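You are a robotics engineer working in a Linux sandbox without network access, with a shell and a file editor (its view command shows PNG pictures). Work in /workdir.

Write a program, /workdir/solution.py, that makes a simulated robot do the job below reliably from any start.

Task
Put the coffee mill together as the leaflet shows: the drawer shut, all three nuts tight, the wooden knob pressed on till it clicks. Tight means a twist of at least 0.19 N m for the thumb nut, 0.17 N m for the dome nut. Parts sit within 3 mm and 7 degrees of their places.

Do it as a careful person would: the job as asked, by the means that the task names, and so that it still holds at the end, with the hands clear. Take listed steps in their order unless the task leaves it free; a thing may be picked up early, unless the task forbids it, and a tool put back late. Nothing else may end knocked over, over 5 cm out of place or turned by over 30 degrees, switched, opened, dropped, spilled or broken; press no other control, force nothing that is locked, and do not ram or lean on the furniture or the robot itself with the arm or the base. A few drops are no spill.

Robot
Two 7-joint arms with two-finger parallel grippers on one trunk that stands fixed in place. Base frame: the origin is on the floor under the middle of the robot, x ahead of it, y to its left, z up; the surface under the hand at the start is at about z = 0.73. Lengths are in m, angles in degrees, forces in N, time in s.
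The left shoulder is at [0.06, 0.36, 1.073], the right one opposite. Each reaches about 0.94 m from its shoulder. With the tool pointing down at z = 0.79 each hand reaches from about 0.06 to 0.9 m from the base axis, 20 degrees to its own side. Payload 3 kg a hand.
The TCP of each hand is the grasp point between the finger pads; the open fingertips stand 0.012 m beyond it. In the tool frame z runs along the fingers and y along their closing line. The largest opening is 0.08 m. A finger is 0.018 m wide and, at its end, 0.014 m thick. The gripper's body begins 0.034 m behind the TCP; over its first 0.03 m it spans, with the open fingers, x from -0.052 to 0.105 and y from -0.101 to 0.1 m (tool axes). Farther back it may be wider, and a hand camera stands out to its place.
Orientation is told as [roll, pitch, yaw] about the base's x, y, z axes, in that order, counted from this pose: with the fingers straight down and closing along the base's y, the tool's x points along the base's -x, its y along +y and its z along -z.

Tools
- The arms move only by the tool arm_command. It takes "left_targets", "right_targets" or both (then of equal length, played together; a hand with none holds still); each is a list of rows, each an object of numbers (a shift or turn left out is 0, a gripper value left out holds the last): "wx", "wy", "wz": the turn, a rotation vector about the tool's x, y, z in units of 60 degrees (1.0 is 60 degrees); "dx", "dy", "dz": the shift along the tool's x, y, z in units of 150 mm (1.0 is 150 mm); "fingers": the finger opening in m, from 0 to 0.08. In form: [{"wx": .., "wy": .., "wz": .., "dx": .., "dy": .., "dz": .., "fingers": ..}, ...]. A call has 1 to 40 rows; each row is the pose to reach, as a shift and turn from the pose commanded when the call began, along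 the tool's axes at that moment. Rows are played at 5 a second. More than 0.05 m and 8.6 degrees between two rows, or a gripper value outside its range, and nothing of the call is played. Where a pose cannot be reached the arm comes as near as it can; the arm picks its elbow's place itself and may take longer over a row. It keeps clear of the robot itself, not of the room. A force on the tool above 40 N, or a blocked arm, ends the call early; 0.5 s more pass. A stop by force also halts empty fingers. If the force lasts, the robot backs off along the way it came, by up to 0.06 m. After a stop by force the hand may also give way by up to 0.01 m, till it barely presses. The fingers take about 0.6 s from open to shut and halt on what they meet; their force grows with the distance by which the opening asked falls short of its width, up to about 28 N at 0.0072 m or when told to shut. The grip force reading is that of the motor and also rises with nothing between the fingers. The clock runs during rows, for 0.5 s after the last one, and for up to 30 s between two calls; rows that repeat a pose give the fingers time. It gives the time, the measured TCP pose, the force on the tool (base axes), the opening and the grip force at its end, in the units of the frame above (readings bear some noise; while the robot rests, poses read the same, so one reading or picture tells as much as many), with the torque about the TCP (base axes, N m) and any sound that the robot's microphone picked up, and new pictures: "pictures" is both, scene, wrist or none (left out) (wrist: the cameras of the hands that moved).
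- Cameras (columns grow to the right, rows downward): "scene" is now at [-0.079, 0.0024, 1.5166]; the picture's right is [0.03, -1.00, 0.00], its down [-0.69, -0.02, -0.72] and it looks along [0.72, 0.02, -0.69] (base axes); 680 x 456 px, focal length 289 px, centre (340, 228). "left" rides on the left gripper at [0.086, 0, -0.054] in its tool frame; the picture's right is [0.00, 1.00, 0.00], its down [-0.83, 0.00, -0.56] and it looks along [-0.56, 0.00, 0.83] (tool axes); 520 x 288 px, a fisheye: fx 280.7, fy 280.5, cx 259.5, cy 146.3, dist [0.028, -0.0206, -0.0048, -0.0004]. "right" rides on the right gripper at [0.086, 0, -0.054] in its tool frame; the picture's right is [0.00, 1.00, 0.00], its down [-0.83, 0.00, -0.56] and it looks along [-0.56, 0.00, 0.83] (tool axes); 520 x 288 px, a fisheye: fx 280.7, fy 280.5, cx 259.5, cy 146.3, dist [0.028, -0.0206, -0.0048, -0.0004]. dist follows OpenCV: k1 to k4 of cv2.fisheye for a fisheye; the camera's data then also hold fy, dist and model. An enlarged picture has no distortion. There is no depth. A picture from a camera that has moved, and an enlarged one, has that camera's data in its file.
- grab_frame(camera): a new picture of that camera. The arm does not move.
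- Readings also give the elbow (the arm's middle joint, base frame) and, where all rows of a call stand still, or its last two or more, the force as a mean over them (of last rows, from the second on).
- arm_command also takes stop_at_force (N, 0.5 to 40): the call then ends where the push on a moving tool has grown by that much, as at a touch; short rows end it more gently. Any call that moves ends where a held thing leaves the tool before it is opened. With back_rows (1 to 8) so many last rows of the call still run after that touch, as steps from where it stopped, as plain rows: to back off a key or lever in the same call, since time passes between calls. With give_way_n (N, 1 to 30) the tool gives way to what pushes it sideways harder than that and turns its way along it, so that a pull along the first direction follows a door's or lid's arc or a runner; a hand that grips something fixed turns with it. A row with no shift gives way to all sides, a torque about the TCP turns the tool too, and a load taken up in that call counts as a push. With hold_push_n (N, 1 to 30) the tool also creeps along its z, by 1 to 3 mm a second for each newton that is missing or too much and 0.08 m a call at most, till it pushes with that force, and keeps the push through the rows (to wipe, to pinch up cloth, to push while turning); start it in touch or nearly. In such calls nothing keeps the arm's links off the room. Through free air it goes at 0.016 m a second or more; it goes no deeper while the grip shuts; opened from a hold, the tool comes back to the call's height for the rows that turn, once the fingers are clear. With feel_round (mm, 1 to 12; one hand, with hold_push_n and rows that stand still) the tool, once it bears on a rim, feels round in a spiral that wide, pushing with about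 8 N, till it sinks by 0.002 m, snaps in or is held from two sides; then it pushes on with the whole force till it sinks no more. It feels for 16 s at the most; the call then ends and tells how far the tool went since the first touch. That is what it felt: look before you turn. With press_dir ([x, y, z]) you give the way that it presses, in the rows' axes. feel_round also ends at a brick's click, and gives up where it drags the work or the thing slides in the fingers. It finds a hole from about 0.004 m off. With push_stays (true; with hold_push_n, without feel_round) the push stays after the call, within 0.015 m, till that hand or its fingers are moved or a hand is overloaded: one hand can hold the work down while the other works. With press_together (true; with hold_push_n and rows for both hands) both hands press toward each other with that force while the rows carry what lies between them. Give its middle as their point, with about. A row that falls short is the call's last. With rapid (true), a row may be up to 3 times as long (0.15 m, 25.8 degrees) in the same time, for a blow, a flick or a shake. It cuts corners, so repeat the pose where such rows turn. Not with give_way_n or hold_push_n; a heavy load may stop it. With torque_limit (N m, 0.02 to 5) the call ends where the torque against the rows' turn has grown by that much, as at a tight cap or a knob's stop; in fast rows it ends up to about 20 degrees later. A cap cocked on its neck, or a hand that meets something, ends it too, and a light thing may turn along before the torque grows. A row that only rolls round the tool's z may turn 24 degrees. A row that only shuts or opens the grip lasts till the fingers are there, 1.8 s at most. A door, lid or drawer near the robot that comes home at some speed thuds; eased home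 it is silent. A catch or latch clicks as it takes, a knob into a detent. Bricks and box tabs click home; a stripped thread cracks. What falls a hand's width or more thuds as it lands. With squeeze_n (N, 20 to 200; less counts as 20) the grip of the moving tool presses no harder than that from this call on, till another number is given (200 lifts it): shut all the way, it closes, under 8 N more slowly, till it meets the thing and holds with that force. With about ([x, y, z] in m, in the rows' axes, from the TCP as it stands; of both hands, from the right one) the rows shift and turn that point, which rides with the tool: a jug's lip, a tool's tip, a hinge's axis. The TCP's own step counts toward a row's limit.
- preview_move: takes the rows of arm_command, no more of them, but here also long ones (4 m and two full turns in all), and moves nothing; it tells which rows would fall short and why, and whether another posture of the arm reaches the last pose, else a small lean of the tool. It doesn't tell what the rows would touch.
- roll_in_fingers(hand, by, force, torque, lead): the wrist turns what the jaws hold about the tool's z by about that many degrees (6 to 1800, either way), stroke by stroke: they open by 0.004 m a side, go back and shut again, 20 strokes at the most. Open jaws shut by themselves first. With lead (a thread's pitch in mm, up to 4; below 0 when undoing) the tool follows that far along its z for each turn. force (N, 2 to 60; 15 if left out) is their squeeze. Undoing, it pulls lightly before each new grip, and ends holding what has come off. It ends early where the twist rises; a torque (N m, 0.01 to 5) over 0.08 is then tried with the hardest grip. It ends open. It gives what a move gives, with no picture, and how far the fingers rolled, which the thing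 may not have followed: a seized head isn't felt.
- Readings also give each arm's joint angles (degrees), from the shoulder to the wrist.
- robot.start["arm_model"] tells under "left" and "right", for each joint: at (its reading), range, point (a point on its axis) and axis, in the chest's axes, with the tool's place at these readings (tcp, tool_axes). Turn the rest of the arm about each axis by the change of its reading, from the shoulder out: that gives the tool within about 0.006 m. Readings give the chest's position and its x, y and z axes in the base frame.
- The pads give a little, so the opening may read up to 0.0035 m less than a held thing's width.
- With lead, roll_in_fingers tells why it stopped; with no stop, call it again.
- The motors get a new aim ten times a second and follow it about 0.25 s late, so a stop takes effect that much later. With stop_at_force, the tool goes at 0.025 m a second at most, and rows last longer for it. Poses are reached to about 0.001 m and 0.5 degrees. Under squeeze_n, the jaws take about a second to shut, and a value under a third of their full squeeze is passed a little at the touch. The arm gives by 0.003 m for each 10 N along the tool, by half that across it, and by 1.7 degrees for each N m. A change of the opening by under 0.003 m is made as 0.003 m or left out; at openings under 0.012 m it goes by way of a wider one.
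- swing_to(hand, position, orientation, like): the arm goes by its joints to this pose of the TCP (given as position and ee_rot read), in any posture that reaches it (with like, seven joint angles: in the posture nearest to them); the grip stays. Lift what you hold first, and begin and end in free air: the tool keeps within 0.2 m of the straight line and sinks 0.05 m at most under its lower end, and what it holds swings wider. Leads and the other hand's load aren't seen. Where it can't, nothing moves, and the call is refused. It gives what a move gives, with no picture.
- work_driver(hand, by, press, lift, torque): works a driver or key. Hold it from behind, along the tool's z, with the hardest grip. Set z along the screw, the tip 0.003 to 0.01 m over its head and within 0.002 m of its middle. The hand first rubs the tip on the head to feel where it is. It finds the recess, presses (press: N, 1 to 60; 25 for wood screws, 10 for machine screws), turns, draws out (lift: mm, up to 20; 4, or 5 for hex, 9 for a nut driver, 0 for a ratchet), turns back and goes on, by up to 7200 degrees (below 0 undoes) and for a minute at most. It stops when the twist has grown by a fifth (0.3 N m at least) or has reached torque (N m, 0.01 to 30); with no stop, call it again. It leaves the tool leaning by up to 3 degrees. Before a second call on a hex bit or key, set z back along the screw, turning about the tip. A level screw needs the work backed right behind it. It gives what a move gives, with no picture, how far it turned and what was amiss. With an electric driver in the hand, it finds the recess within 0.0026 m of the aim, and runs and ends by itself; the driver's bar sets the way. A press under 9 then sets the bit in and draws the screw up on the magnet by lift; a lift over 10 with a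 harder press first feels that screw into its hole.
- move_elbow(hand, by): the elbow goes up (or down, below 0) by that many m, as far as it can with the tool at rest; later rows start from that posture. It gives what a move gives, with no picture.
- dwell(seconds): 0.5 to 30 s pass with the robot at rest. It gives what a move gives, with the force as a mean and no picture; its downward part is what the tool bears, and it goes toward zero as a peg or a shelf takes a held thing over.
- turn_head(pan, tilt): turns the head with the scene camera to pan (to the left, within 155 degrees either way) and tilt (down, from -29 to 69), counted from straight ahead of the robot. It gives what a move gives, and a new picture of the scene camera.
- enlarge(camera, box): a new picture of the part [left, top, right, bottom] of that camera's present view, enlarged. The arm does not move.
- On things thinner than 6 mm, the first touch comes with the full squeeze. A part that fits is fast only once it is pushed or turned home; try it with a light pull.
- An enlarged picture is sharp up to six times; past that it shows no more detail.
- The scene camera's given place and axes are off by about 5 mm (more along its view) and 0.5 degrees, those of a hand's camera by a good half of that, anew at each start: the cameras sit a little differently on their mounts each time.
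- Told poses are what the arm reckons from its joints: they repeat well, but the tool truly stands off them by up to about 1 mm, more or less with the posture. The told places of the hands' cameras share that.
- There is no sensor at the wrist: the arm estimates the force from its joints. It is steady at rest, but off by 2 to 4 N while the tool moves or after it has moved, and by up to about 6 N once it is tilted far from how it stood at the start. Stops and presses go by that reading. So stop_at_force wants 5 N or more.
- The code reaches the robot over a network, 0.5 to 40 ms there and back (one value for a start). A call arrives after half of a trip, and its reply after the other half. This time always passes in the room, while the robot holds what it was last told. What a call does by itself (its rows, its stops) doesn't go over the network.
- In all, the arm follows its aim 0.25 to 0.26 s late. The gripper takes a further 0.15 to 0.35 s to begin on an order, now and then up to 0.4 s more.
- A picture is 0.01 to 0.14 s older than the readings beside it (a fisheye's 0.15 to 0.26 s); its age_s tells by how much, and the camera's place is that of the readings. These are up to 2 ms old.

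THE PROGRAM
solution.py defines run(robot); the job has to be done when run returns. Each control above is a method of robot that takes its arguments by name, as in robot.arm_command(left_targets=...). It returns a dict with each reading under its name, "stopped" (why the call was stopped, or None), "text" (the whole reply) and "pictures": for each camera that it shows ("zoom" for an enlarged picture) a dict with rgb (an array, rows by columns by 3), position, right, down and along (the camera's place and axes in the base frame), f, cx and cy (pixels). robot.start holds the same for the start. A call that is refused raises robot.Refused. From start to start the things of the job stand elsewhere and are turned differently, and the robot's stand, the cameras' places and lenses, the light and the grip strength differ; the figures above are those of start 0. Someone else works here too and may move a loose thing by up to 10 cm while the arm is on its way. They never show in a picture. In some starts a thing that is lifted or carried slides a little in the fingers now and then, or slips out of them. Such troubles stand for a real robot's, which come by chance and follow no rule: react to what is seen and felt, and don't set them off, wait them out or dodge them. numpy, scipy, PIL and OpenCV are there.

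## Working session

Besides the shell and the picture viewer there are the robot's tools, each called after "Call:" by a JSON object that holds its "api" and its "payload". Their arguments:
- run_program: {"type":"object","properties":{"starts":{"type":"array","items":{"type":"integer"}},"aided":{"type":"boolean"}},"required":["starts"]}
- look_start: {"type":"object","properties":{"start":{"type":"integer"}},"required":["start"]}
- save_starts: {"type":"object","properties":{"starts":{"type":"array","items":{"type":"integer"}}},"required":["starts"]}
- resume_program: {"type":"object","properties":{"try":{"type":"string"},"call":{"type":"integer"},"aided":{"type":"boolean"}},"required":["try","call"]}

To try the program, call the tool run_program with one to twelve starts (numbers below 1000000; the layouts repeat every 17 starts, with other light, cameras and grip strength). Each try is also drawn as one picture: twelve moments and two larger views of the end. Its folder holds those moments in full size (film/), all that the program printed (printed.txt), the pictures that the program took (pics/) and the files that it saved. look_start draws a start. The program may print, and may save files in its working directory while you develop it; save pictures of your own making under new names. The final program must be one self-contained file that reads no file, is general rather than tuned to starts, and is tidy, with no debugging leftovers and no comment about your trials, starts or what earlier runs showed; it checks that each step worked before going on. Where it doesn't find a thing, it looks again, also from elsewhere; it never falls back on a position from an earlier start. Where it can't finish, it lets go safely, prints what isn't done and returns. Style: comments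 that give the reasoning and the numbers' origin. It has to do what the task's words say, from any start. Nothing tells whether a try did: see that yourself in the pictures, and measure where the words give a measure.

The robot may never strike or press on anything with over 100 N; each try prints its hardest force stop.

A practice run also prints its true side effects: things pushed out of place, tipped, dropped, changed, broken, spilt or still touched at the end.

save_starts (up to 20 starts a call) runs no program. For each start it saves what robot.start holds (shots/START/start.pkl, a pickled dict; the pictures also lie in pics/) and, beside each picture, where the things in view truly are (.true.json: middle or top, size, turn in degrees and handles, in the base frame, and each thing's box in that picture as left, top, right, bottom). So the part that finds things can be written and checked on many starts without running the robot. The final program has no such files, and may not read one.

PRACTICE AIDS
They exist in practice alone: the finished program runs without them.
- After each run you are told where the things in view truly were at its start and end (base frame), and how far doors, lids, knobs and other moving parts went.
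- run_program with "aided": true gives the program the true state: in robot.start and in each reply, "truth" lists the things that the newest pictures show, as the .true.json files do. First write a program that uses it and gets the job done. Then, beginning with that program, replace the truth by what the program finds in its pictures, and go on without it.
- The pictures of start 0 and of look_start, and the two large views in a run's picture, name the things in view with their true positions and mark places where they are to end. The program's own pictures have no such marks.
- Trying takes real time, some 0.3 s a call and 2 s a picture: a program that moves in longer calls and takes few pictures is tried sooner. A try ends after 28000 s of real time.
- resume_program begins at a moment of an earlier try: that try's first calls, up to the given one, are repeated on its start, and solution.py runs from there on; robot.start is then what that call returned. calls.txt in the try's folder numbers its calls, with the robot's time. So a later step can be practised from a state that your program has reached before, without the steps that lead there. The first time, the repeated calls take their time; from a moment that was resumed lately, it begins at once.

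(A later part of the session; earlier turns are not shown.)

```bash
cd /workdir; ls; ls src dev runs; wc -l src/*.py dev/*.py; cat src/00_head.py src/10_geom.py src/20_parts.py
```

```text
__pycache__
dev
pics
runs
shots
solution.py
src
start0
dev:
M15.pkl
common.py
dbg.py
dims.py
e1.py
e2.py
e3.py
e4.py
e5.py
joint.py
lib0.py
m1.py
m10.py
m2.py
m3.py
m4.py
m5.py
m6.py
m7.py
m8.py
m9.py
mL.npy
mL2.npy
mR.npy
mk.sh
off.py
s1.py
s2.py
s3.py
s4.py
s5.py
sheet.py
x1.py
x10.py
x11.py
x12.py
x13.py
x14.py
x15.py
x2.py
x3.py
x4.py
x5.py
x6.py
x7.py
x8.py
x9.py

runs:
002_start0
003_start0
004_start0
005_start0
006_start0
007_start15
008_start15
009_start15
010_start0
011_start0
012_start0
013_start0
014_start0
015_start0
016_start0
017_start0
018_start0
019_start0
020_start0
021_start0
022_start0
023_start0
024_start0
025_start0
025_start1
025_start2
025_start3
025_start4
025_start5
025_start6
025_start7
025_start8
026_start10
026_start11
026_start12
026_start13
026_start14
026_start15
026_start16
026_start9
027_start0
027_start1
027_start12
027_start15

src:
00_head.py
10_geom.py
20_parts.py
30_view.py
40_fit.py
45_find.py
50_hand.py
60_bench.py
70_handling.py
80_steps.py
     6 src/00_head.py
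   229 src/10_geom.py
    75 src/20_parts.py
   114 src/30_view.py
    59 src/40_fit.py
   129 src/45_find.py
   202 src/50_hand.py
   244 src/60_bench.py
   199 src/70_handling.py
   264 src/80_steps.py
     6 dev/common.py
   148 dev/dbg.py
    69 dev/dims.py
    15 dev/e1.py
    24 dev/e2.py
    23 dev/e3.py
    50 dev/e4.py
    17 dev/e5.py
    56 dev/joint.py
    83 dev/lib0.py
     6 dev/m1.py
    17 dev/m10.py
    16 dev/m2.py
    12 dev/m3.py
    25 dev/m4.py
    20 dev/m5.py
    16 dev/m6.py
    16 dev/m7.py
    28 dev/m8.py
    26 dev/m9.py
    11 dev/off.py
    28 dev/s1.py
    21 dev/s2.py
    13 dev/s3.py
     9 dev/s4.py
    15 dev/s5.py
    15 dev/sheet.py
    32 dev/x1.py
    30 dev/x10.py
    27 dev/x11.py
    24 dev/x12.py
    50 dev/x13.py
    15 dev/x14.py
     2 dev/x15.py
    17 dev/x2.py
    65 dev/x3.py
    34 dev/x4.py
    41 dev/x5.py
    37 dev/x6.py
    58 dev/x7.py
    22 dev/x8.py
     3 dev/x9.py
  2763 total
import cv2
import numpy as np
from scipy.spatial.transform import Rotation

MM = 0.001
UP = np.array([0.0, 0.0, 1.0])


# ------------------------------------------------------------------ geometry

def turn(vector):
    """Rotation matrix of a rotation vector in degrees."""
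    return Rotation.from_rotvec(np.asarray(vector, float), degrees=True).as_matrix()


def yawed(angle):
    return turn(UP * angle)


def turn_vector(matrix):
    return Rotation.from_matrix(matrix).as_rotvec(degrees=True)


def wrap(angle, period=360.0):
    return (angle + period / 2) % period - period / 2


def unit(vector):
    return vector / np.maximum(np.linalg.norm(vector, axis=-1, keepdims=True), 1e-12)


def heading(vector):
    return np.degrees(np.arctan2(vector[1], vector[0]))


def flat(vector):
    """Length of a vector as seen from above."""
    return float(np.hypot(vector[0], vector[1]))


def grid(*axes):
    """Every combination of the values along the axes, a row each."""
    return np.stack(np.meshgrid(*axes, indexing="ij"), axis=-1).reshape(-1, len(axes))


class Pose:
    """A frame: its origin p and its axes R (columns), in the frame it is given in."""

    def __init__(self, p=(0, 0, 0), R=None):
        self.p = np.array(p, float)
        self.R = np.eye(3) if R is None else np.array(R, float)

    def __matmul__(self, other):
        return Pose(self.at(other.p), self.R @ other.R)

    def at(self, points):
        return np.asarray(points, float) @ self.R.T + self.p

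    def local(self, points):
        return (np.asarray(points, float) - self.p) @ self.R

    def inverse(self):
        return Pose(-self.R.T @ self.p, self.R.T)

    def shifted(self, shift):
        return Pose(self.p + shift, self.R)

    def raised(self, height):
        return self.shifted(UP * height)

    def nudged(self, change):
        """Shifted by change[:3] and turned about its origin by change[3:] degrees."""
        return Pose(self.p + change[:3], turn(change[3:]) @ self.R)

    def swung(self, vector, pivot):
        """Turned about the point pivot."""
        R = turn(vector)
        return Pose(pivot + R @ (self.p - pivot), R @ self.R)

    @property
    def yaw(self):
        return heading(self.R[:, 0])

    @property
    def tilt(self):
        return float(np.degrees(np.arccos(np.clip(self.R[2, 2], -1, 1))))


def upright(p, yaw=0.0):
    return Pose(p, yawed(yaw))


# -------------------------------------------------------------- solid models
# A part is a list of simple bodies, added or cut away in turn, in mm. They give
# the edges that a camera should see and tell which of them are hidden.

SKIN = 0.2  # mm; a ray that only grazes a body is not hidden by it


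class Round:
    """A turned body: rows of (z, radius), from the bottom up.

    rims: the rows that show as sharp circles (all if None).
    """

    def __init__(self, rows, at=(0, 0), rims=None, cut=False, frame=None, outline=True):
        self.z, self.r = np.array(rows, float).T
        self.rims = range(len(rows)) if rims is None else rims
        self.cut, self.outline = cut, outline and not cut
        self.frame = frame or Pose([at[0], at[1], 0])

    def inside(self, points):
        x, y, z = self.frame.local(points).T
        skin = -SKIN if self.cut else SKIN
        within = (z > self.z[0] + skin) & (z < self.z[-1] - skin)
        return within & (np.hypot(x, y) < np.interp(z, self.z, self.r) - skin)

    def edges(self, eye, spacing):
        eye = self.frame.local(eye)
        points, tangents = [np.zeros((0, 3))], [np.zeros((0, 3))]
        # Outward normals (radial, upward) of the foot, the flanks and the top.
        faces = np.vstack([(0, -1), np.c_[np.diff(self.z), -np.diff(self.r)], (0, 1)])
        for k in range(len(self.z)) if self.outline else self.rims:
            count = 2 * int(max(4, np.pi * round(self.r[k]) / spacing))
            a = np.arange(count) * 2 * np.pi / count
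            if k not in self.rims:  # a soft bend shows only where one of its faces is turned away
                sight = np.c_[eye[0] * np.cos(a) + eye[1] * np.sin(a) - self.r[k], 0 * a + eye[2] - self.z[k]]
                a = a[(sight @ faces[k]) * (sight @ faces[k + 1]) < 0]
            points.append(np.c_[self.r[k] * np.cos(a), self.r[k] * np.sin(a), 0 * a + self.z[k]])
            tangents.append(np.c_[-np.sin(a), np.cos(a), 0 * a])
        for k in range(len(self.z) - 1 if self.outline else 0):
            dz, dr = self.z[k + 1] - self.z[k], self.r[k + 1] - self.r[k]
            if dz < 0.05:
                continue
            count = int(max(1, round(np.hypot(dz, dr)) / spacing))
            s = (np.arange(count) + 0.5) / count
            z, r = self.z[k] + s * dz, self.r[k] + s * dr
            # The outline is where the surface normal is square to the line of sight.
            cosine = (r + dr / dz * (eye[2] - z)) / max(flat(eye), 1e-6)
            z, r, off = (v[abs(cosine) < 1] for v in (z, r, np.arccos(np.clip(cosine, -1, 1))))
            for a in np.radians(heading(eye)) + off, np.radians(heading(eye)) - off:
                points.append(np.c_[r * np.cos(a), r * np.sin(a), z])
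                normal = np.c_[np.cos(a), np.sin(a), np.full(len(a), -dr / dz)]
                tangents.append(unit(np.cross(normal, eye - points[-1])))
        return self.frame.at(np.vstack(points)), np.vstack(tangents) @ self.frame.R.T


class Prism:
    """A convex polygon (anticlockwise) drawn up from z0 to z1.

    show: its sharp edges - b(ottom), t(op), u(pright); sides: which sides have them.
    """

    def __init__(self, corners, z0, z1, show="btu", sides=None, cut=False):
        self.corners = np.array(corners, float)
        self.steps = np.roll(self.corners, -1, axis=0) - self.corners
        self.z0, self.z1, self.show, self.cut = z0, z1, show, cut
        self.sides = range(len(corners)) if sides is None else sides

    def inside(self, points):
        skin = -SKIN if self.cut else SKIN
        outward = unit(np.c_[self.steps[:, 1], -self.steps[:, 0]])
        beyond = points[:, :2] @ outward.T - np.sum(self.corners * outward, axis=1)
        return (beyond < -skin).all(axis=1) & (points[:, 2] > self.z0 + skin) & (points[:, 2] < self.z1 - skin)

    def edges(self, eye, spacing):
        lines = []
        for k in self.sides:
            corner, step = self.corners[k], self.steps[k]
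            lines += [((*corner, z), (*step, 0)) for key, z in (("b", self.z0), ("t", self.z1)) if key in self.show]
            lines += [((*corner, self.z0), (0, 0, self.z1 - self.z0))] * ("u" in self.show)
        points, tangents = [np.zeros((0, 3))], [np.zeros((0, 3))]
        for start, step in np.array(lines, float):
            count = int(max(2, round(np.linalg.norm(step)) / spacing))
            points.append(start + np.outer((np.arange(count) + 0.5) / count, step))
            tangents.append(np.tile(unit(step), (count, 1)))
        return np.vstack(points), np.vstack(tangents)


def box(x0, x1, y0, y1, z0, z1, **options):
    return Prism([(x0, y0), (x1, y0), (x1, y1), (x0, y1)], z0, z1, **options)


def slab(half, z0, z1, **options):
    return box(-half, half, -half, half, z0, z1, **options)


def bore(radius, z0, z1, **options):
    return Round([(z0, radius), (z1, radius)], cut=True, **options)


class Shape:
    """spacing: mm between the edge points that stand for it."""

    def __init__(self, spacing, *bodies):
        self.spacing, self.bodies = spacing, bodies
        corners = np.vstack([self.edges(eye)[0] for eye in np.eye(3)[:2]])
        self.low, self.high = corners.min(axis=0), corners.max(axis=0)
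        self.middle = (self.low + self.high) / 2
        self.radius = float(np.linalg.norm(corners - self.middle, axis=1).max())
        self.girth = float(np.linalg.norm(corners[:, :2], axis=1).max())  # about its z axis
        self.round = bool(self.girth < 1.1 * min(*self.high[:2], *-self.low[:2]))
        self.hull = corners[::max(1, len(corners) // 150)]

    def distance(self, points):
        """From the points to the box or cylinder round the shape; below 0 inside it."""
        beyond = np.maximum(self.low - points, points - self.high)
        if self.round:
            beyond = np.stack([np.linalg.norm(points[..., :2], axis=-1) - self.girth, beyond[..., 2]], axis=-1)
        return np.linalg.norm(np.maximum(beyond, 0), axis=-1) + np.minimum(beyond.max(axis=-1), 0)

    def edges(self, eye, thin=1.0):
        found = [body.edges(eye / MM, self.spacing * thin) for body in self.bodies]
        return np.vstack([f[0] for f in found]) * MM, np.vstack([f[1] for f in found])

    def inside(self, points):
        solid = np.zeros(len(points), bool)
        for body in self.bodies:
            solid = solid & ~body.inside(points / MM) if body.cut else solid | body.inside(points / MM)
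        return solid

    def hides(self, points, eye):
        """Which of the points the shape hides from the eye (all in its own frame)."""
        rays = eye - points
        # The stretch of each ray that lies in the box round the shape, probed at 60 places.
        with np.errstate(divide="ignore", invalid="ignore"):
            ends = (np.array([self.low - MM, self.high + MM])[:, None] - points) / rays
        first = np.maximum(ends.min(axis=0).max(axis=1), 0.6 * MM / np.linalg.norm(rays, axis=1))
        last = np.minimum(ends.max(axis=0).min(axis=1), 1)
        hidden = first < last
        if hidden.any():
            along = np.linspace(first[hidden], last[hidden], 60).T
            probes = points[hidden, None] + along[..., None] * rays[hidden, None]
            hidden[hidden] = self.inside(probes.reshape(-1, 3)).reshape(along.shape).any(axis=1)
        return hidden


# ------------------------------------------------------------------ the parts
# Sizes in mm, measured in enlarged pictures. Each frame has its origin in the middle
# of the part's foot, z up, as the part stands on the table and later in the mill.

STUDS = {"near": (-50.0, 50.0), "far": (50.0, -50.0)}  # the case's x runs from front to back
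STUD = [(85, 3), (100, 3), (101, 2)]
CRANK_THROW = 92.4
EAR = 70.7  # half the studs' diagonal

CASE = Shape(
    3.0,
    slab(73.5, 0.6, 7, show="b"),
    slab(64.8, 10, 76.5, show="u"),
    slab(69, 76.5, 84.7, show="bt"),
    box(-64.8, 57, -55, 55, 10, 54, cut=True, show="tu", sides=[0, 3]),
    bore(21.9, 76.5, 85.1, rims=[1]),
    *(Round(STUD, at, rims=[2]) for at in STUDS.values()))

# The drawer's origin is behind its front panel, x pointing into the case.
DRAWER = Shape(
    2.5,
    box(0, 114.1, -54.35, 54.35, 0, 38, sides=[0, 1, 2]),
    box(-7.9, 0, -58.8, 58.8, 0, 45.5),
    box(0, 109.1, -49.35, 49.35, 4, 38, cut=True, show="t", sides=[0, 1, 2]),
    Round([(0, 4.7), (9, 4.7), (9, 8.6), (16.6, 8.6)], rims=[], frame=Pose([-7.9, 0, 23.4], turn([0, -90, 0]))))

RING_BURR = Shape(1.5, Round([(0, 21), (16, 21), (16, 26.85), (24, 26.85)], rims=[0, 3]), bore(17.8, 0, 24, rims=[1]))

CONE_BURR = Shape(
    1.0,
    Round([(0, 15.2), (4, 15.2), (25.5, 8), (25.5, 5), (95, 5), (96, 4.1)], rims=[0, 2]),
    slab(3.1, 96, 103.3, show="tu"),
    Round([(103.3, 2.5), (113, 2.5), (114, 1.5)], rims=[2]))

# The hopper's x runs along the bridge, its y along the ears.
HOPPER = Shape(
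    1.5,
    Round([(0, 34), (9, 34), (9, 24.7), (20, 32.6), (24, 33.8), (42, 39.1)], rims=[0, 1, 5]),
    Round([(12, 20), (42, 36.45)], cut=True, rims=[1]),
    box(-10.9, 10.9, -EAR, EAR, 0, 4.9, show="bt", sides=[1, 3]),
    *(Round([(0, 10.9), (4.9, 10.9)], (0, y), rims=[]) for y in (-EAR, EAR)),
    *(bore(3.5, 0, 4.9, at=(0, y), rims=[1]) for y in (-EAR, EAR)),
    Prism([(-38.4, -6), (-3, -15.2), (3, -15.2), (38.4, -6), (38.4, 6), (3, 15.2), (-3, 15.2), (-38.4, 6)],
          42, 47, show="t"),
    bore(8.05, 42, 47, rims=[1]))

THUMB_NUT = Shape(0.8, Round([(0, 6.6), (12.4, 6.6), (12.4, 12.1), (21.7, 12.1)], rims=[0, 2, 3]))
BUSH = Shape(0.8, Round([(0, 7.25), (5, 7.25), (5, 11), (13, 11)], rims=[0, 2, 3]), bore(5.27, 0, 13, rims=[1]))
SETTING_RING = Shape(1.0, Round([(0, 17.1), (8, 17.1)]), bore(5.27, 0, 8, rims=[1]))
COLLAR = Shape(0.7, Round([(0, 9), (10, 9)]), bore(5.27, 0, 10, rims=[1]))

# The crank's origin is under its square hole, the pin toward -y.
CRANK = Shape(
    1.2,
    Round([(0, 10.4), (8.3, 10.4)], rims=[]),
    Prism([(-9.3, -5.5), (-5.7, -97), (-2.9, -100.7), (2.9, -100.7), (5.7, -97), (9.3, -5.5)],
          0, 8.3, show="bt", sides=range(5)),
    slab(3.43, 0, 8.3, cut=True, show="t"),
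    Round([(8.3, 3.9), (25, 3.9), (26.3, 2.8)], (0, -CRANK_THROW), rims=[2]))

DOME_NUT = Shape(0.8, Round([(0, 8), (7.8, 8), (7.8, 12.3), (17.6, 12.3), (21.5, 7.1), (23, 2)], rims=[0, 2, 3]))
KNOB = Shape(1.0, Round([(0.3, 8.75), (8, 8.75), (12, 9.5), (17, 11.4), (22, 13.3), (27, 14.2), (32, 13.8),
                         (36, 12.3), (39, 9), (40, 4)], rims=[0]))

TURNED = (RING_BURR, THUMB_NUT, BUSH, SETTING_RING, COLLAR, DOME_NUT, KNOB)  # the same from all sides


def gripper_shape(gap):
    """Palm and fingers in the hand's frame, a little oversize: they only serve to mask what they hide."""
    half = gap / 2 / MM - 0.5
    fingers = [box(-11, 11, *sorted((side * half, side * (half + thick))), low, high)
               for side in (1, -1) for thick, low, high in ((16, -13, 8), (28, 8, 34))]
    return Shape(8.0, box(-20, 20, -101, 101, 33, 60), *fingers)
```

```bash
cd /workdir; cat src/30_view.py src/40_fit.py
```

```text
# ------------------------------------------------------------------ pictures

def told_camera(picture):
    u, _, v = np.linalg.svd(np.column_stack([picture[key] for key in ("right", "down", "along")]))
    return Pose(picture["position"], u @ v)


class View:
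    """An enlarged (so undistorted) picture with its camera's pose.

    screens: (shape, pose) of things that may stand in front of what is sought.
    """

    def __init__(self, picture, camera, screens=()):
        self.rgb, self.camera = picture["rgb"], camera
        self.f, self.centre = picture["f"], np.array([picture["cx"], picture["cy"]])
        self.screens = list(screens)
        # Logarithms make edges as strong in shade as in light. Steel mirrors the table
        # and differs from it more in hue than in brightness, so hue counts double.
        r, g, b = cv2.split(np.log(self.rgb.astype(np.float32) + 12))
        self.tones = cv2.merge([(r + g + b) / 3, 2 * (r - g), 1.2 * (b - g)])
        self.smoothed, self.maps = {}, {}
        # Grain differs from camera to camera; this much blur brings its slopes down to 0.012.
        slopes = np.diff(cv2.GaussianBlur(self.tones, (0, 0), 1)[::4, ::2], axis=1)
        self.least_blur = float(np.clip(np.median(np.linalg.norm(slopes, axis=2)) / 0.012, 1, 3))

    def project(self, points):
        seen = self.camera.local(points)
        return self.centre + self.f * seen[..., :2] / seen[..., 2:] - 0.5

    def ground(self, pixels, z):
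        """Where the rays through these pixels meet the level z."""
        rays = (np.asarray(pixels, float) + 0.5 - self.centre) / self.f
        rays = np.concatenate([rays, np.ones_like(rays[..., :1])], axis=-1) @ self.camera.R.T
        return self.camera.p + rays * ((z - self.camera.p[2]) / rays[..., 2:])

    def scale(self, point):
        """Pixels to the metre at a point."""
        return self.f / self.camera.local(point)[2]

    def holds(self, pixels, border=3):
        return np.all((pixels > border) & (pixels < np.array(self.rgb.shape[1::-1]) - 1 - border), axis=-1)

    def sample(self, pixels, blur):
        blur = max(1.0, round(blur * 2) / 2)
        if blur not in self.smoothed:
            self.smoothed[blur] = cv2.GaussianBlur(self.tones, (0, 0), blur)
        return cv2.remap(self.smoothed[blur], pixels.astype(np.float32), None, cv2.INTER_LINEAR,
                         borderMode=cv2.BORDER_REPLICATE)

    def outline(self, shape, pose, thin=1.0):
        """The shape's edges that show here: points in its frame, their pixels and normals."""
        eye = pose.local(self.camera.p)
        points, tangents = shape.edges(eye, thin)
        shown = self.holds(self.project(pose.at(points)))
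        shown[shown] = ~shape.hides(points[shown], eye)
        for other, place in self.screens:
            if other is not shape:
                shown[shown] = ~other.hides(place.local(pose.at(points[shown])), place.local(self.camera.p))
        points, tangents = points[shown], tangents[shown]
        pixels = self.project(pose.at(points))
        way = unit(self.project(pose.at(points + 0.1 * MM * tangents)) - pixels)
        return points, pixels, np.c_[-way[:, 1], way[:, 0]]

    def find_edges(self, pixels, normals, reach, blur):
        """The likeliest edge along each normal: its offset in pixels and its strength."""
        blur = max(blur, self.least_blur)
        steps = np.arange(-np.ceil(reach) - 2, np.ceil(reach) + 3)
        lines = pixels[:, None] + steps[:, None] * normals[:, None]
        aside = 1.5 * blur * np.c_[normals[:, 1], -normals[:, 0]][:, None]
        profile = sum(self.sample(lines + k * aside, blur) for k in (-1, 0, 1)) / 3
        slope = np.linalg.norm(profile[:, 2:] - profile[:, :-2], axis=2) * blur
        left, mid, right = slope[:, :-2], slope[:, 1:-1], slope[:, 2:]
        steps = steps[2:-2]
        merit = np.sqrt(mid) * (mid >= left) * (mid > right) * np.exp(-(steps / reach) ** 2)
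        rows, best = np.arange(len(pixels)), merit.argmax(axis=1)
        left, mid, right = left[rows, best], mid[rows, best], right[rows, best]
        between = 0.5 * (right - left) / np.maximum(2 * mid - left - right, 1e-6)
        return steps[best] + np.clip(between, -0.5, 0.5), mid * (merit[rows, best] > 0)

    def edge_maps(self, slack):
        """For 8 directions of its normal: how surely (0 to 1) an edge runs within `slack` pixels."""
        slack = int(max(1, round(slack)))
        if slack not in self.maps:
            blur = self.least_blur + slack / 4
            smooth = cv2.GaussianBlur(self.tones, (0, 0), blur)
            dx, dy = (cv2.Sobel(smooth, cv2.CV_32F, k, 1 - k, scale=blur / 4) for k in (1, 0))
            slopes = [np.linalg.norm(dx * float(np.cos(a)) + dy * float(np.sin(a)), axis=2)
                      for a in np.arange(8) * np.pi / 8]
            disc = cv2.getStructuringElement(cv2.MORPH_ELLIPSE, (2 * slack + 1,) * 2)
            # An edge is steep across and level along; 0.08 is that of steel on the table.
            maps = [np.clip((slopes[k] - 1.5 * slopes[k - 4]) / 0.08, 0, 1) for k in range(8)]
            self.maps[slack] = np.stack([cv2.dilate(np.sqrt(m), disc) for m in maps])
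        return self.maps[slack]

    def match(self, shape, pose, shifts, slack):
        """How well the shape's outline lies on edges (0 to 1), for each of these shifts of it."""
        points, _, normals = self.outline(shape, pose, thin=max(1.0, shape.radius / MM / shape.spacing / 12))
        if len(points) < 12:
            return np.zeros(len(shifts))
        maps = self.edge_maps(slack * self.scale(pose.at(shape.middle)))
        ways = np.round(np.arctan2(normals[:, 1], normals[:, 0]) * 8 / np.pi).astype(int) % 8
        pixels = np.round(self.project(pose.at(points) + shifts[:, None])).astype(int)
        seen = self.holds(pixels, 0)
        pixels[~seen] = 0
        return (maps[ways, pixels[..., 1], pixels[..., 0]] * seen).mean(axis=1)

    def settle(self, shape, pose, within):
        """The pose, shifted level by up to so many mm, at which the shape lies best on edges."""
        steps = np.arange(-within, within + 0.1) * MM
        shifts = grid(steps, steps, [0])
        return pose.shifted(shifts[self.match(shape, pose, shifts, 0.7 * MM).argmax()])


# ------------------------------------------------------------- fitting models

class Fit:
    """pose: where the shape is; support: in each view, the share of its edges found there."""

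    def __init__(self, pose, support, mount):
        self.pose, self.support, self.mount = pose, support, mount


def fit_shape(views, shape, pose, spread, reach, mount_spread=(0,) * 6):
    """Moves a shape till its edges lie on those of the pictures.

    spread: how far the pose may be off (x, y, z in mm, three turns in degrees; 0 holds it).
    reach: mm within which edges are first sought; it narrows to 0.4 mm.
    mount_spread: the same for the camera on its mount, which is then fitted too.
    """
    spread = np.r_[spread, mount_spread].astype(float)
    cameras = [view.camera for view in views]
    moved, mount, support = np.zeros(12), Pose(), [0.0] * len(views)
    rounds = int(np.ceil(np.log(max(reach, 0.4) / 0.4) / np.log(1.5)))
    for reach in [reach, *np.geomspace(reach, 0.4, rounds + 1)]:
        slopes, gaps, weights, owners = [], [], [], []
        for k, view in enumerate(views):
            view.camera = cameras[k] @ mount
            points, pixels, normals = view.outline(shape, pose)
            if len(points) < 8:
                continue
            points = pose.at(points)
            seen = view.camera.local(points)
            scale = view.f / seen[:, 2] * MM
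            fine = scale.mean()
            offset, strength = view.find_edges(pixels, normals, max(reach * fine, 2.5), reach * fine / 6)
            # How far each edge point goes along its normal for each mm or degree of change.
            pull = np.c_[normals, -np.sum(normals * seen[:, :2], axis=1) / seen[:, 2]]
            push = pull @ view.camera.R.T
            slopes.append(np.c_[push, np.radians(np.cross((points - pose.p) / MM, push)),
                                -pull, -np.radians(np.cross(seen / MM, pull))])
            gaps.append(offset / scale)
            # Grain makes edges up to 0.015 strong. A picture counts as 30 points good to a pixel.
            weights.append(np.clip((strength - 0.015) / 0.08, 0, 1) * min(1, 30 / len(points)) * min(fine, 16) ** 2)
            owners.append(np.c_[np.full(len(points), k), strength, np.maximum(0.3, 1.5 / scale)])
        if not slopes:
            break
        slopes, gaps, weights = np.vstack(slopes) * spread, np.concatenate(gaps), np.concatenate(weights)
        step = np.zeros(12)
        for _ in range(8):
            trust = weights / (1 + ((slopes @ step - gaps) / max(0.12, reach / 4)) ** 2)
            step = np.linalg.solve(slopes.T @ (slopes * trust[:, None]) + np.eye(12), slopes.T @ (trust * gaps) - moved)
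        moved += step
        change = step * spread * np.tile([MM, MM, MM, 1, 1, 1], 2)
        pose, mount = pose.nudged(change[:6]), mount @ Pose().nudged(change[6:])
        owner, strength, near = np.vstack(owners).T
        found = (abs(slopes @ step - gaps) < near) & (strength > 0.025)
        support = [float(found[owner == k].mean()) if (owner == k).any() else 0.0 for k in range(len(views))]
    for view, camera in zip(views, cameras):
        view.camera = camera
    return Fit(pose, support, mount)
```

```bash
cd /workdir; cat src/45_find.py src/50_hand.py
```

```text
# ------------------------------------------------------------- finding things

TABLE = 0.73
# Hues (red and blue against green, as in View.tones), counted from the table's.
HUES = np.array([(0, 0), (0.13, 0.15), (0.75, -0.2), (0.3, -0.5)])
PLAIN, STEEL, WOOD, BRASS, GLARE, TAKEN = range(6)  # copper counts as wood


def in_sight(view, points, things):
    """Which of the points are neither in nor behind one of the things."""
    free = np.ones(len(points), bool)
    for shape, pose in things:
        free[free] = ~shape.hides(pose.local(points[free]), pose.local(view.camera.p))
    return free


class Plan(View):
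    """Views from one place, joined into one that looks straight down on the table from corner low to high."""

    def __init__(self, tiles, low, high, step=0.5 * MM):
        self.low, self.high, self.source, self.gripper = low, high, tiles[0].camera, tiles[0].screens
        low, high = low - (0.02, 0.1), high + (0.05, 0.1)  # tall things lean out of the area
        eye = self.source.p
        camera, f = Pose(eye, [[0, -1, 0], [-1, 0, 0], [0, 0, -1]]), (eye[2] - TABLE) / step
        size, centre = np.round((high - low)[::-1] / step).astype(int).tolist(), (high - eye[:2])[::-1] / step

        def lens(f, centre):
            return np.array([[f, 0, centre[0] - 0.5], [0, f, centre[1] - 0.5], [0, 0, 1]])

        total = weight = 0
        for tile in tiles:
            warp = lens(f, centre) @ camera.R.T @ tile.camera.R @ np.linalg.inv(lens(tile.f, tile.centre))
            inward = [np.minimum(np.arange(n), np.arange(n)[::-1]) for n in tile.rgb.shape[:2]]
            share = cv2.warpPerspective(np.minimum.outer(*inward).astype(np.float32) ** 2, warp, size)[..., None]
            total, weight = total + share * cv2.warpPerspective(tile.rgb, warp, size), weight + share
        rgb, seen = total / np.maximum(weight, 1), weight[..., 0] > 1
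        rgb[~seen] = np.median(rgb[seen], axis=0)
        super().__init__({"rgb": rgb.astype(np.uint8), "f": f, "cx": centre[0], "cy": centre[1]}, camera, self.gripper)
        self.least_blur = max(tile.least_blur for tile in tiles)
        # The table fills most of the view. Lamps of different colour tint it, so its hue is taken patch by patch.
        tones = cv2.GaussianBlur(self.tones, (0, 0), 2)
        hues = tones[..., 1:] - np.median(tones[seen][::50, 1:], axis=0)
        bare = (np.linalg.norm(hues[::10, ::10], axis=2, keepdims=True) < 0.15).astype(np.float32)
        sums = cv2.GaussianBlur(np.dstack([hues[::10, ::10] * bare, bare]), (0, 0), 6)
        hues -= cv2.resize(sums[..., :2] / (sums[..., 2:] + 0.01), size)
        self.hues = np.argmin([np.linalg.norm(hues - hue, axis=2) for hue in HUES.astype(np.float32)], axis=0)
        self.hues[tones[..., 0] > np.log(215)] = GLARE
        self.materials = self.hues

    def remount(self, mount):
        """Takes a correction of the camera's place on the hand into account."""
        self.camera = self.source @ mount @ self.source.inverse() @ self.camera
        self.source = self.source @ mount

    def screen(self, things):
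        """Marks what is explained by things already known."""
        self.screens, self.materials = self.gripper + things, self.hues.astype(np.uint8)
        for shape, pose in things:
            outline = cv2.convexHull(self.project(pose.at(shape.hull)).round().astype(np.int32))
            cv2.fillConvexPoly(self.materials, outline, TAKEN)
            cv2.polylines(self.materials, [outline], True, TAKEN, 12)

    def pick(self, image, pixels):
        columns, rows = np.clip(pixels.round().astype(int), 0, np.array(image.shape[::-1]) - 1).T
        return image[rows, columns]

    def shows(self, shape, pose):
        """Whether most of a shape would be in view at this pose."""
        middle = pose.at(shape.middle)[:2]
        return ((self.low < middle) & (middle < self.high)).all() and \
            in_sight(self, pose.at(shape.hull[::4]), self.screens).mean() > 0.55

    def hue_merit(self, part, pose):
        """From 0 to 1: whether the part's hue lies within its outline, and the table's round it."""
        corners = self.project(pose.at(part.shape.hull))
        margin = 8 * MM * self.scale(pose.p)
        pixels = grid(*np.linspace(corners.min(axis=0) - margin, corners.max(axis=0) + margin, 24).T)
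        seen = self.pick(self.materials, pixels)
        pixels, seen = pixels[seen < GLARE], seen[seen < GLARE]
        around = in_sight(self, self.ground(pixels, TABLE - MM), [(part.shape, pose)])
        if around.all() or not around.any():
            return 0.0
        alike, bare = np.mean(seen[~around] == part.material), np.mean(seen[around] == PLAIN)
        return min(1, 0.2 + alike / part.cover) * min(1, 0.1 + 1.2 * bare)

    def rate(self, part, pose, reach):
        """Fits a part near a pose on the table: (merit from 0 to 1, pose)."""
        spin = 0 if part.shape in TURNED else 3
        # The camera's height is some mm off, which shows as a height of the thing.
        fit = fit_shape([self], part.shape, pose, (reach, reach, 3, 0, 0, spin), reach)
        fit = fit_shape([self], part.shape, fit.pose, (2, 2, 6, 0, 0, spin), 1)
        pose = upright(self.ground(self.project(fit.pose.p), TABLE), fit.pose.yaw)
        return fit.support[0] * self.hue_merit(part, pose) * self.shows(part.shape, pose), pose

    def peaks(self, part, slack):
        """Poses on the table at which a part's outline lies on edges, as (score, pose)."""
        shape, found = part.shape, []
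        places = grid(*(np.arange(a, b, 1.4 * slack) for a, b in zip(self.low, self.high)), [TABLE + shape.middle[2]])
        # Only where enough of its hue lies round its top.
        window = int(min((shape.high - shape.low)[:2]) * self.scale(places[0]))
        alike = (self.materials == part.material) | (self.materials == GLARE)
        density = cv2.blur(alike.astype(np.float32), (window, window))
        top = shape.high[2] - shape.middle[2] if shape.round else 0
        places = places[self.pick(density, self.project(places + UP * top)) > 0.45 * part.cover]
        # The case is much the same from all sides; its front is the one that faces the robot.
        yaws = [0] if shape.round else np.arange(-45, 45, 5) if shape is CASE else np.arange(0, 360, 5)
        screens, self.screens = self.screens, []
        while len(places):  # a shape shows about the same edges over 0.15 m
            near = (abs(places - places[0]) < [0.15, 0.12, 1]).all(axis=1)
            middle = places[near].mean(axis=0)
            shifts, places = places[near] - middle, places[~near]
            for yaw in yaws:
                pose = upright(middle, yaw) @ Pose(-shape.middle)
                scores = self.match(shape, pose, shifts, slack)
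                for _ in range(3 if shape.round else 1):
                    best = shifts[scores.argmax()]
                    found.append((scores.max(), pose.shifted(best)))
                    scores = scores * (np.linalg.norm(shifts - best, axis=1) > 0.6 * shape.girth)
        self.screens = screens
        return sorted(found, key=lambda row: -row[0])

    def seek(self, part):
        """The likeliest poses of a part that stands on the table, as (merit, pose)."""
        slack = 1.2 * MM if part.shape.round else part.shape.radius / 20
        starts = [(score * self.hue_merit(part, pose), pose) for score, pose in self.peaks(part, slack)[:12]]
        starts = sorted((row for row in starts if row[0] > 0.3), key=lambda row: -row[0])
        return [self.rate(part, pose, 1.5 * slack / MM) for _, pose in starts[:4]]


# ------------------------------------------------------------------ the hands
# A hand's frame is the tool's turned upside down: at the TCP, x away from the
# camera, y along the closing line, z up the fingers. Upright, it is the base's frame yawed.

TO_TOOL = np.array([-1.0, 1.0, -1.0])
# From shoulder to wrist the arm is 0.719 m long; it moves finely only short of that.
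STRETCH, FULL_STRETCH = 0.695, 0.712


class Trouble(Exception):
    """Something did not go as planned."""


class Astray(Trouble):
    """A part is not where it was believed to be."""

    def __init__(self, part):
        super().__init__(f"the {part.name} was not where it should be")
        self.part = part


def lattice(x0, x1, y0, y1, z0, z1, step=14):
    """Points in a box (mm), near enough to each other that no part fits between them."""
    spans = (x0, x1), (y0, y1), (z0, z1)
    return grid(*(np.linspace(a, b, int(np.ceil(abs(b - a) / step)) + 1) for a, b in spans)) * MM


# The palm, the box on its front, the camera and the wrist, as the other hand's camera sees them.
HAND_BODY = np.vstack([lattice(-20, 20, -101, 101, 34, 34), lattice(-26, 26, -101, 101, 62, 90, 26),
                       lattice(28, 52, -20, 20, 44, 84, 20), lattice(-108, -70, -14, 14, 42, 84, 21),
                       lattice(-48, 48, -48, 48, 110, 210, 32)])


def hand_points(gap):
    half = gap / 2 / MM
    fingers = [lattice(-10, 10, side * half, side * (half + thick), low, high)
               for side in (1, -1) for thick, low, high in ((14, -12, 8), (26, 20, 34))]
    return np.vstack([HAND_BODY, *fingers])


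class Link:
    """The robot, with its latest readings."""

    def __init__(self, robot):
        self.robot, self.readings = robot, robot.start

    def call(self, name, **arguments):
        reply = getattr(self.robot, name)(**arguments)
        if "clock" in reply:
            self.readings = reply
        return reply


def stance(point, yaw, lean=0.0):
    """A hand's pose; lean tips the fingers forward, away from the camera."""
    return Pose(point, yawed(yaw) @ turn([0, -lean, 0]))


class Hand:
    def __init__(self, link, side):
        self.link, self.side = link, side
        self.outward = 1 if side == "left" else -1
        self.shoulder = np.array([0.06, 0.36 * self.outward, 1.073])
        picture = link.robot.start["pictures"][side]
        self.lens = picture
        self.eye = self.told_eye = self.pose.inverse() @ told_camera(picture)
        self.aim = self.pose  # the pose last commanded, from which rows are counted
        self.part = self.held = None  # what it holds, and that part's pose in the hand's frame
        self.opening = 0.08  # at which it lets go

    def read(self, name):
        return self.link.readings[f"{self.side}_{name}"]

    @property
    def pose(self):
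        return Pose(self.read("position"), Rotation.from_euler("xyz", self.read("ee_rot"), degrees=True).as_matrix())

    @property
    def gap(self):
        return self.read("finger_gap")

    @property
    def force(self):
        return np.array(self.read("contact_force"))

    def unwound(self, yaw):
        """The yaw within the full turn whose middle is that of the last joint, 70 degrees inward."""
        middle = -70 * self.outward
        return middle + wrap(yaw - middle)

    def split(self, pose):
        """An orientation as a yaw followed by a tilt."""
        tilt = unit(np.cross(UP, pose.R[:, 2])) * pose.tilt
        return self.unwound(heading((turn(-tilt) @ pose.R)[:, 0])), tilt

    def wrist(self, pose):
        """The middle of the wrist: 207 mm up the tool, and 88 mm off it toward the shoulder (see arm_model)."""
        way = pose.local(self.shoulder) * [1, 1, 0]
        return pose.at(0.207 * UP + 0.088 * unit(way))

    def reaches(self, pose, stretch=STRETCH):
        wrist = self.wrist(pose)
        # The wall at the table's right end stops the forearm if the wrist goes past y = -0.45.
        return (np.linalg.norm(wrist - self.shoulder) < stretch and wrist[1] > -0.45
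                and abs(self.split(pose)[0] + 70 * self.outward) <= 150)

    def between(self, start, goal, stride):
        """Poses from start to goal, within a row's limits: 50 mm and 8.6 degrees, or 24 of pure roll."""
        (yaw0, tilt0), (yaw1, tilt1) = self.split(start), self.split(goal)
        swing = np.hypot(yaw1 - yaw0, np.linalg.norm(tilt1 - tilt0))
        shift = np.linalg.norm(goal.p - start.p)
        rolls = shift < 1e-9 and max(start.tilt, goal.tilt) < 1e-4
        count = int(max(1, np.ceil(shift / stride), np.ceil(swing / (20 if rolls else 7.5))))
        return [Pose(start.p + s * (goal.p - start.p),
                     turn(tilt0 + s * (tilt1 - tilt0)) @ yawed(yaw0 + s * (yaw1 - yaw0)))
                for s in np.arange(1, count + 1) / count]

    def rows(self, poses, fingers=None):
        back, rows = self.aim.inverse(), []
        for pose in poses:
            step = back @ pose
            values = np.r_[step.p * TO_TOOL / 0.15, turn_vector(step.R) * TO_TOOL / 60]
            rows.append(dict(zip(("dx", "dy", "dz", "wx", "wy", "wz"), map(float, values))))
            if fingers is not None:
                rows[-1]["fingers"] = float(fingers)
        return rows

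    def go(self, *goals, stride=40 * MM, rest=0, fingers=None, **options):
        """Through the goals, then `rest` rows at the last one. Tells whether nothing stopped it."""
        poses, start = [], self.aim
        for goal in goals:
            poses += self.between(start, goal, stride)
            start = goal
        poses += [start] * rest
        while poses:
            batch, poses = poses[:40], poses[40:]
            reply = self.link.call("arm_command", **{self.side + "_targets": self.rows(batch, fingers)}, **options)
            self.aim = batch[-1]
            # A stop, a pose out of reach and a steady push all leave the aim where the hand is.
            if reply["stopped"] or "hold_push_n" in options or self.miss(self.aim)[0] > 6 * MM:
                self.aim = self.pose
            if self.part and self.gap < 1.5 * MM:  # the jaws have shut on nothing
                raise Astray(self.unload())
            if reply["stopped"]:
                return False
        return True

    def raise_elbow(self):
        """Turns of the wrist walk the elbow sideways bit by bit, and there is a wall on the right."""
        ahead = unit((self.wrist(self.pose) - self.shoulder) * [1, 1, 0])
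        if abs(np.cross(ahead, self.read("elbow") - self.shoulder)[2]) > 55 * MM:
            self.link.call("move_elbow", hand=self.side, by=0.2)

    def unload(self):
        part, self.part = self.part, None
        part.pose, part.held = self.pose @ self.held, False
        return part

    def trim(self, goal, point=(0, 0, 0), within=0.3 * MM):
        """Brings a point of the hand (given in its frame) to where the goal puts it, seen from above.

        The joints stick and then slip past their aim by a few tenths of a mm, so only
        part of the error is taken out at a time.
        """
        for _ in range(5):
            error = self.pose.at(point) - goal.at(point)
            if flat(error) < within:
                break
            self.aim = self.aim.shifted(0.6 * error * [1, 1, 0])
            self.go(goal, rest=1)

    def set_fingers(self, gap, rows=5, **options):
        return self.go(rest=rows, fingers=gap, **options)

    def miss(self, goal):
        """How far the hand is from a pose: m and degrees."""
        return (float(np.linalg.norm(goal.p - self.pose.p)),
                float(np.linalg.norm(turn_vector(goal.R @ self.pose.R.T))))

    def fisheye(self, points):
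        seen = (self.pose @ self.eye).local(points)
        aside = np.linalg.norm(seen[:, :2], axis=1, keepdims=True)
        angle = np.minimum(np.arctan2(aside, seen[:, 2:]), 1.2)
        angle = angle * np.polyval([*self.lens["dist"][::-1], 1], angle ** 2)
        lens = self.lens
        return [lens["cx"], lens["cy"]] + [lens["f"], lens["fy"]] * angle * seen[:, :2] / np.maximum(aside, 1e-9)

    def look(self, middle, radius, screens=()):
        """An enlarged view of a ball of space. The hand must have rested: pictures lag by 0.26 s."""
        size = np.array(self.lens["rgb"].shape[1::-1])
        pixel = self.fisheye(np.array([middle]))[0]
        # Past six times (a box of 48 pixels) an enlargement gains nothing.
        half = np.clip(self.lens["f"] * radius / np.linalg.norm(middle - self.pose.at(self.eye.p)), 24, 190)
        pixel = np.clip(pixel, 12, size - 12)
        corners = np.clip([pixel - half, pixel + half], 0, size).round().astype(int)
        picture = self.link.call("enlarge", camera=self.side, box=corners.ravel().tolist())["pictures"]["zoom"]
        # The camera's axes come with more digits than the hand's angles.
        hand = Pose(self.pose.p, told_camera(picture).R @ self.told_eye.R.T)
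        own = [(gripper_shape(self.gap), Pose())] + ([(self.part.shape, self.held)] if self.part else [])
        return View(picture, hand @ self.eye, [*screens, *((shape, hand @ pose) for shape, pose in own)])
```

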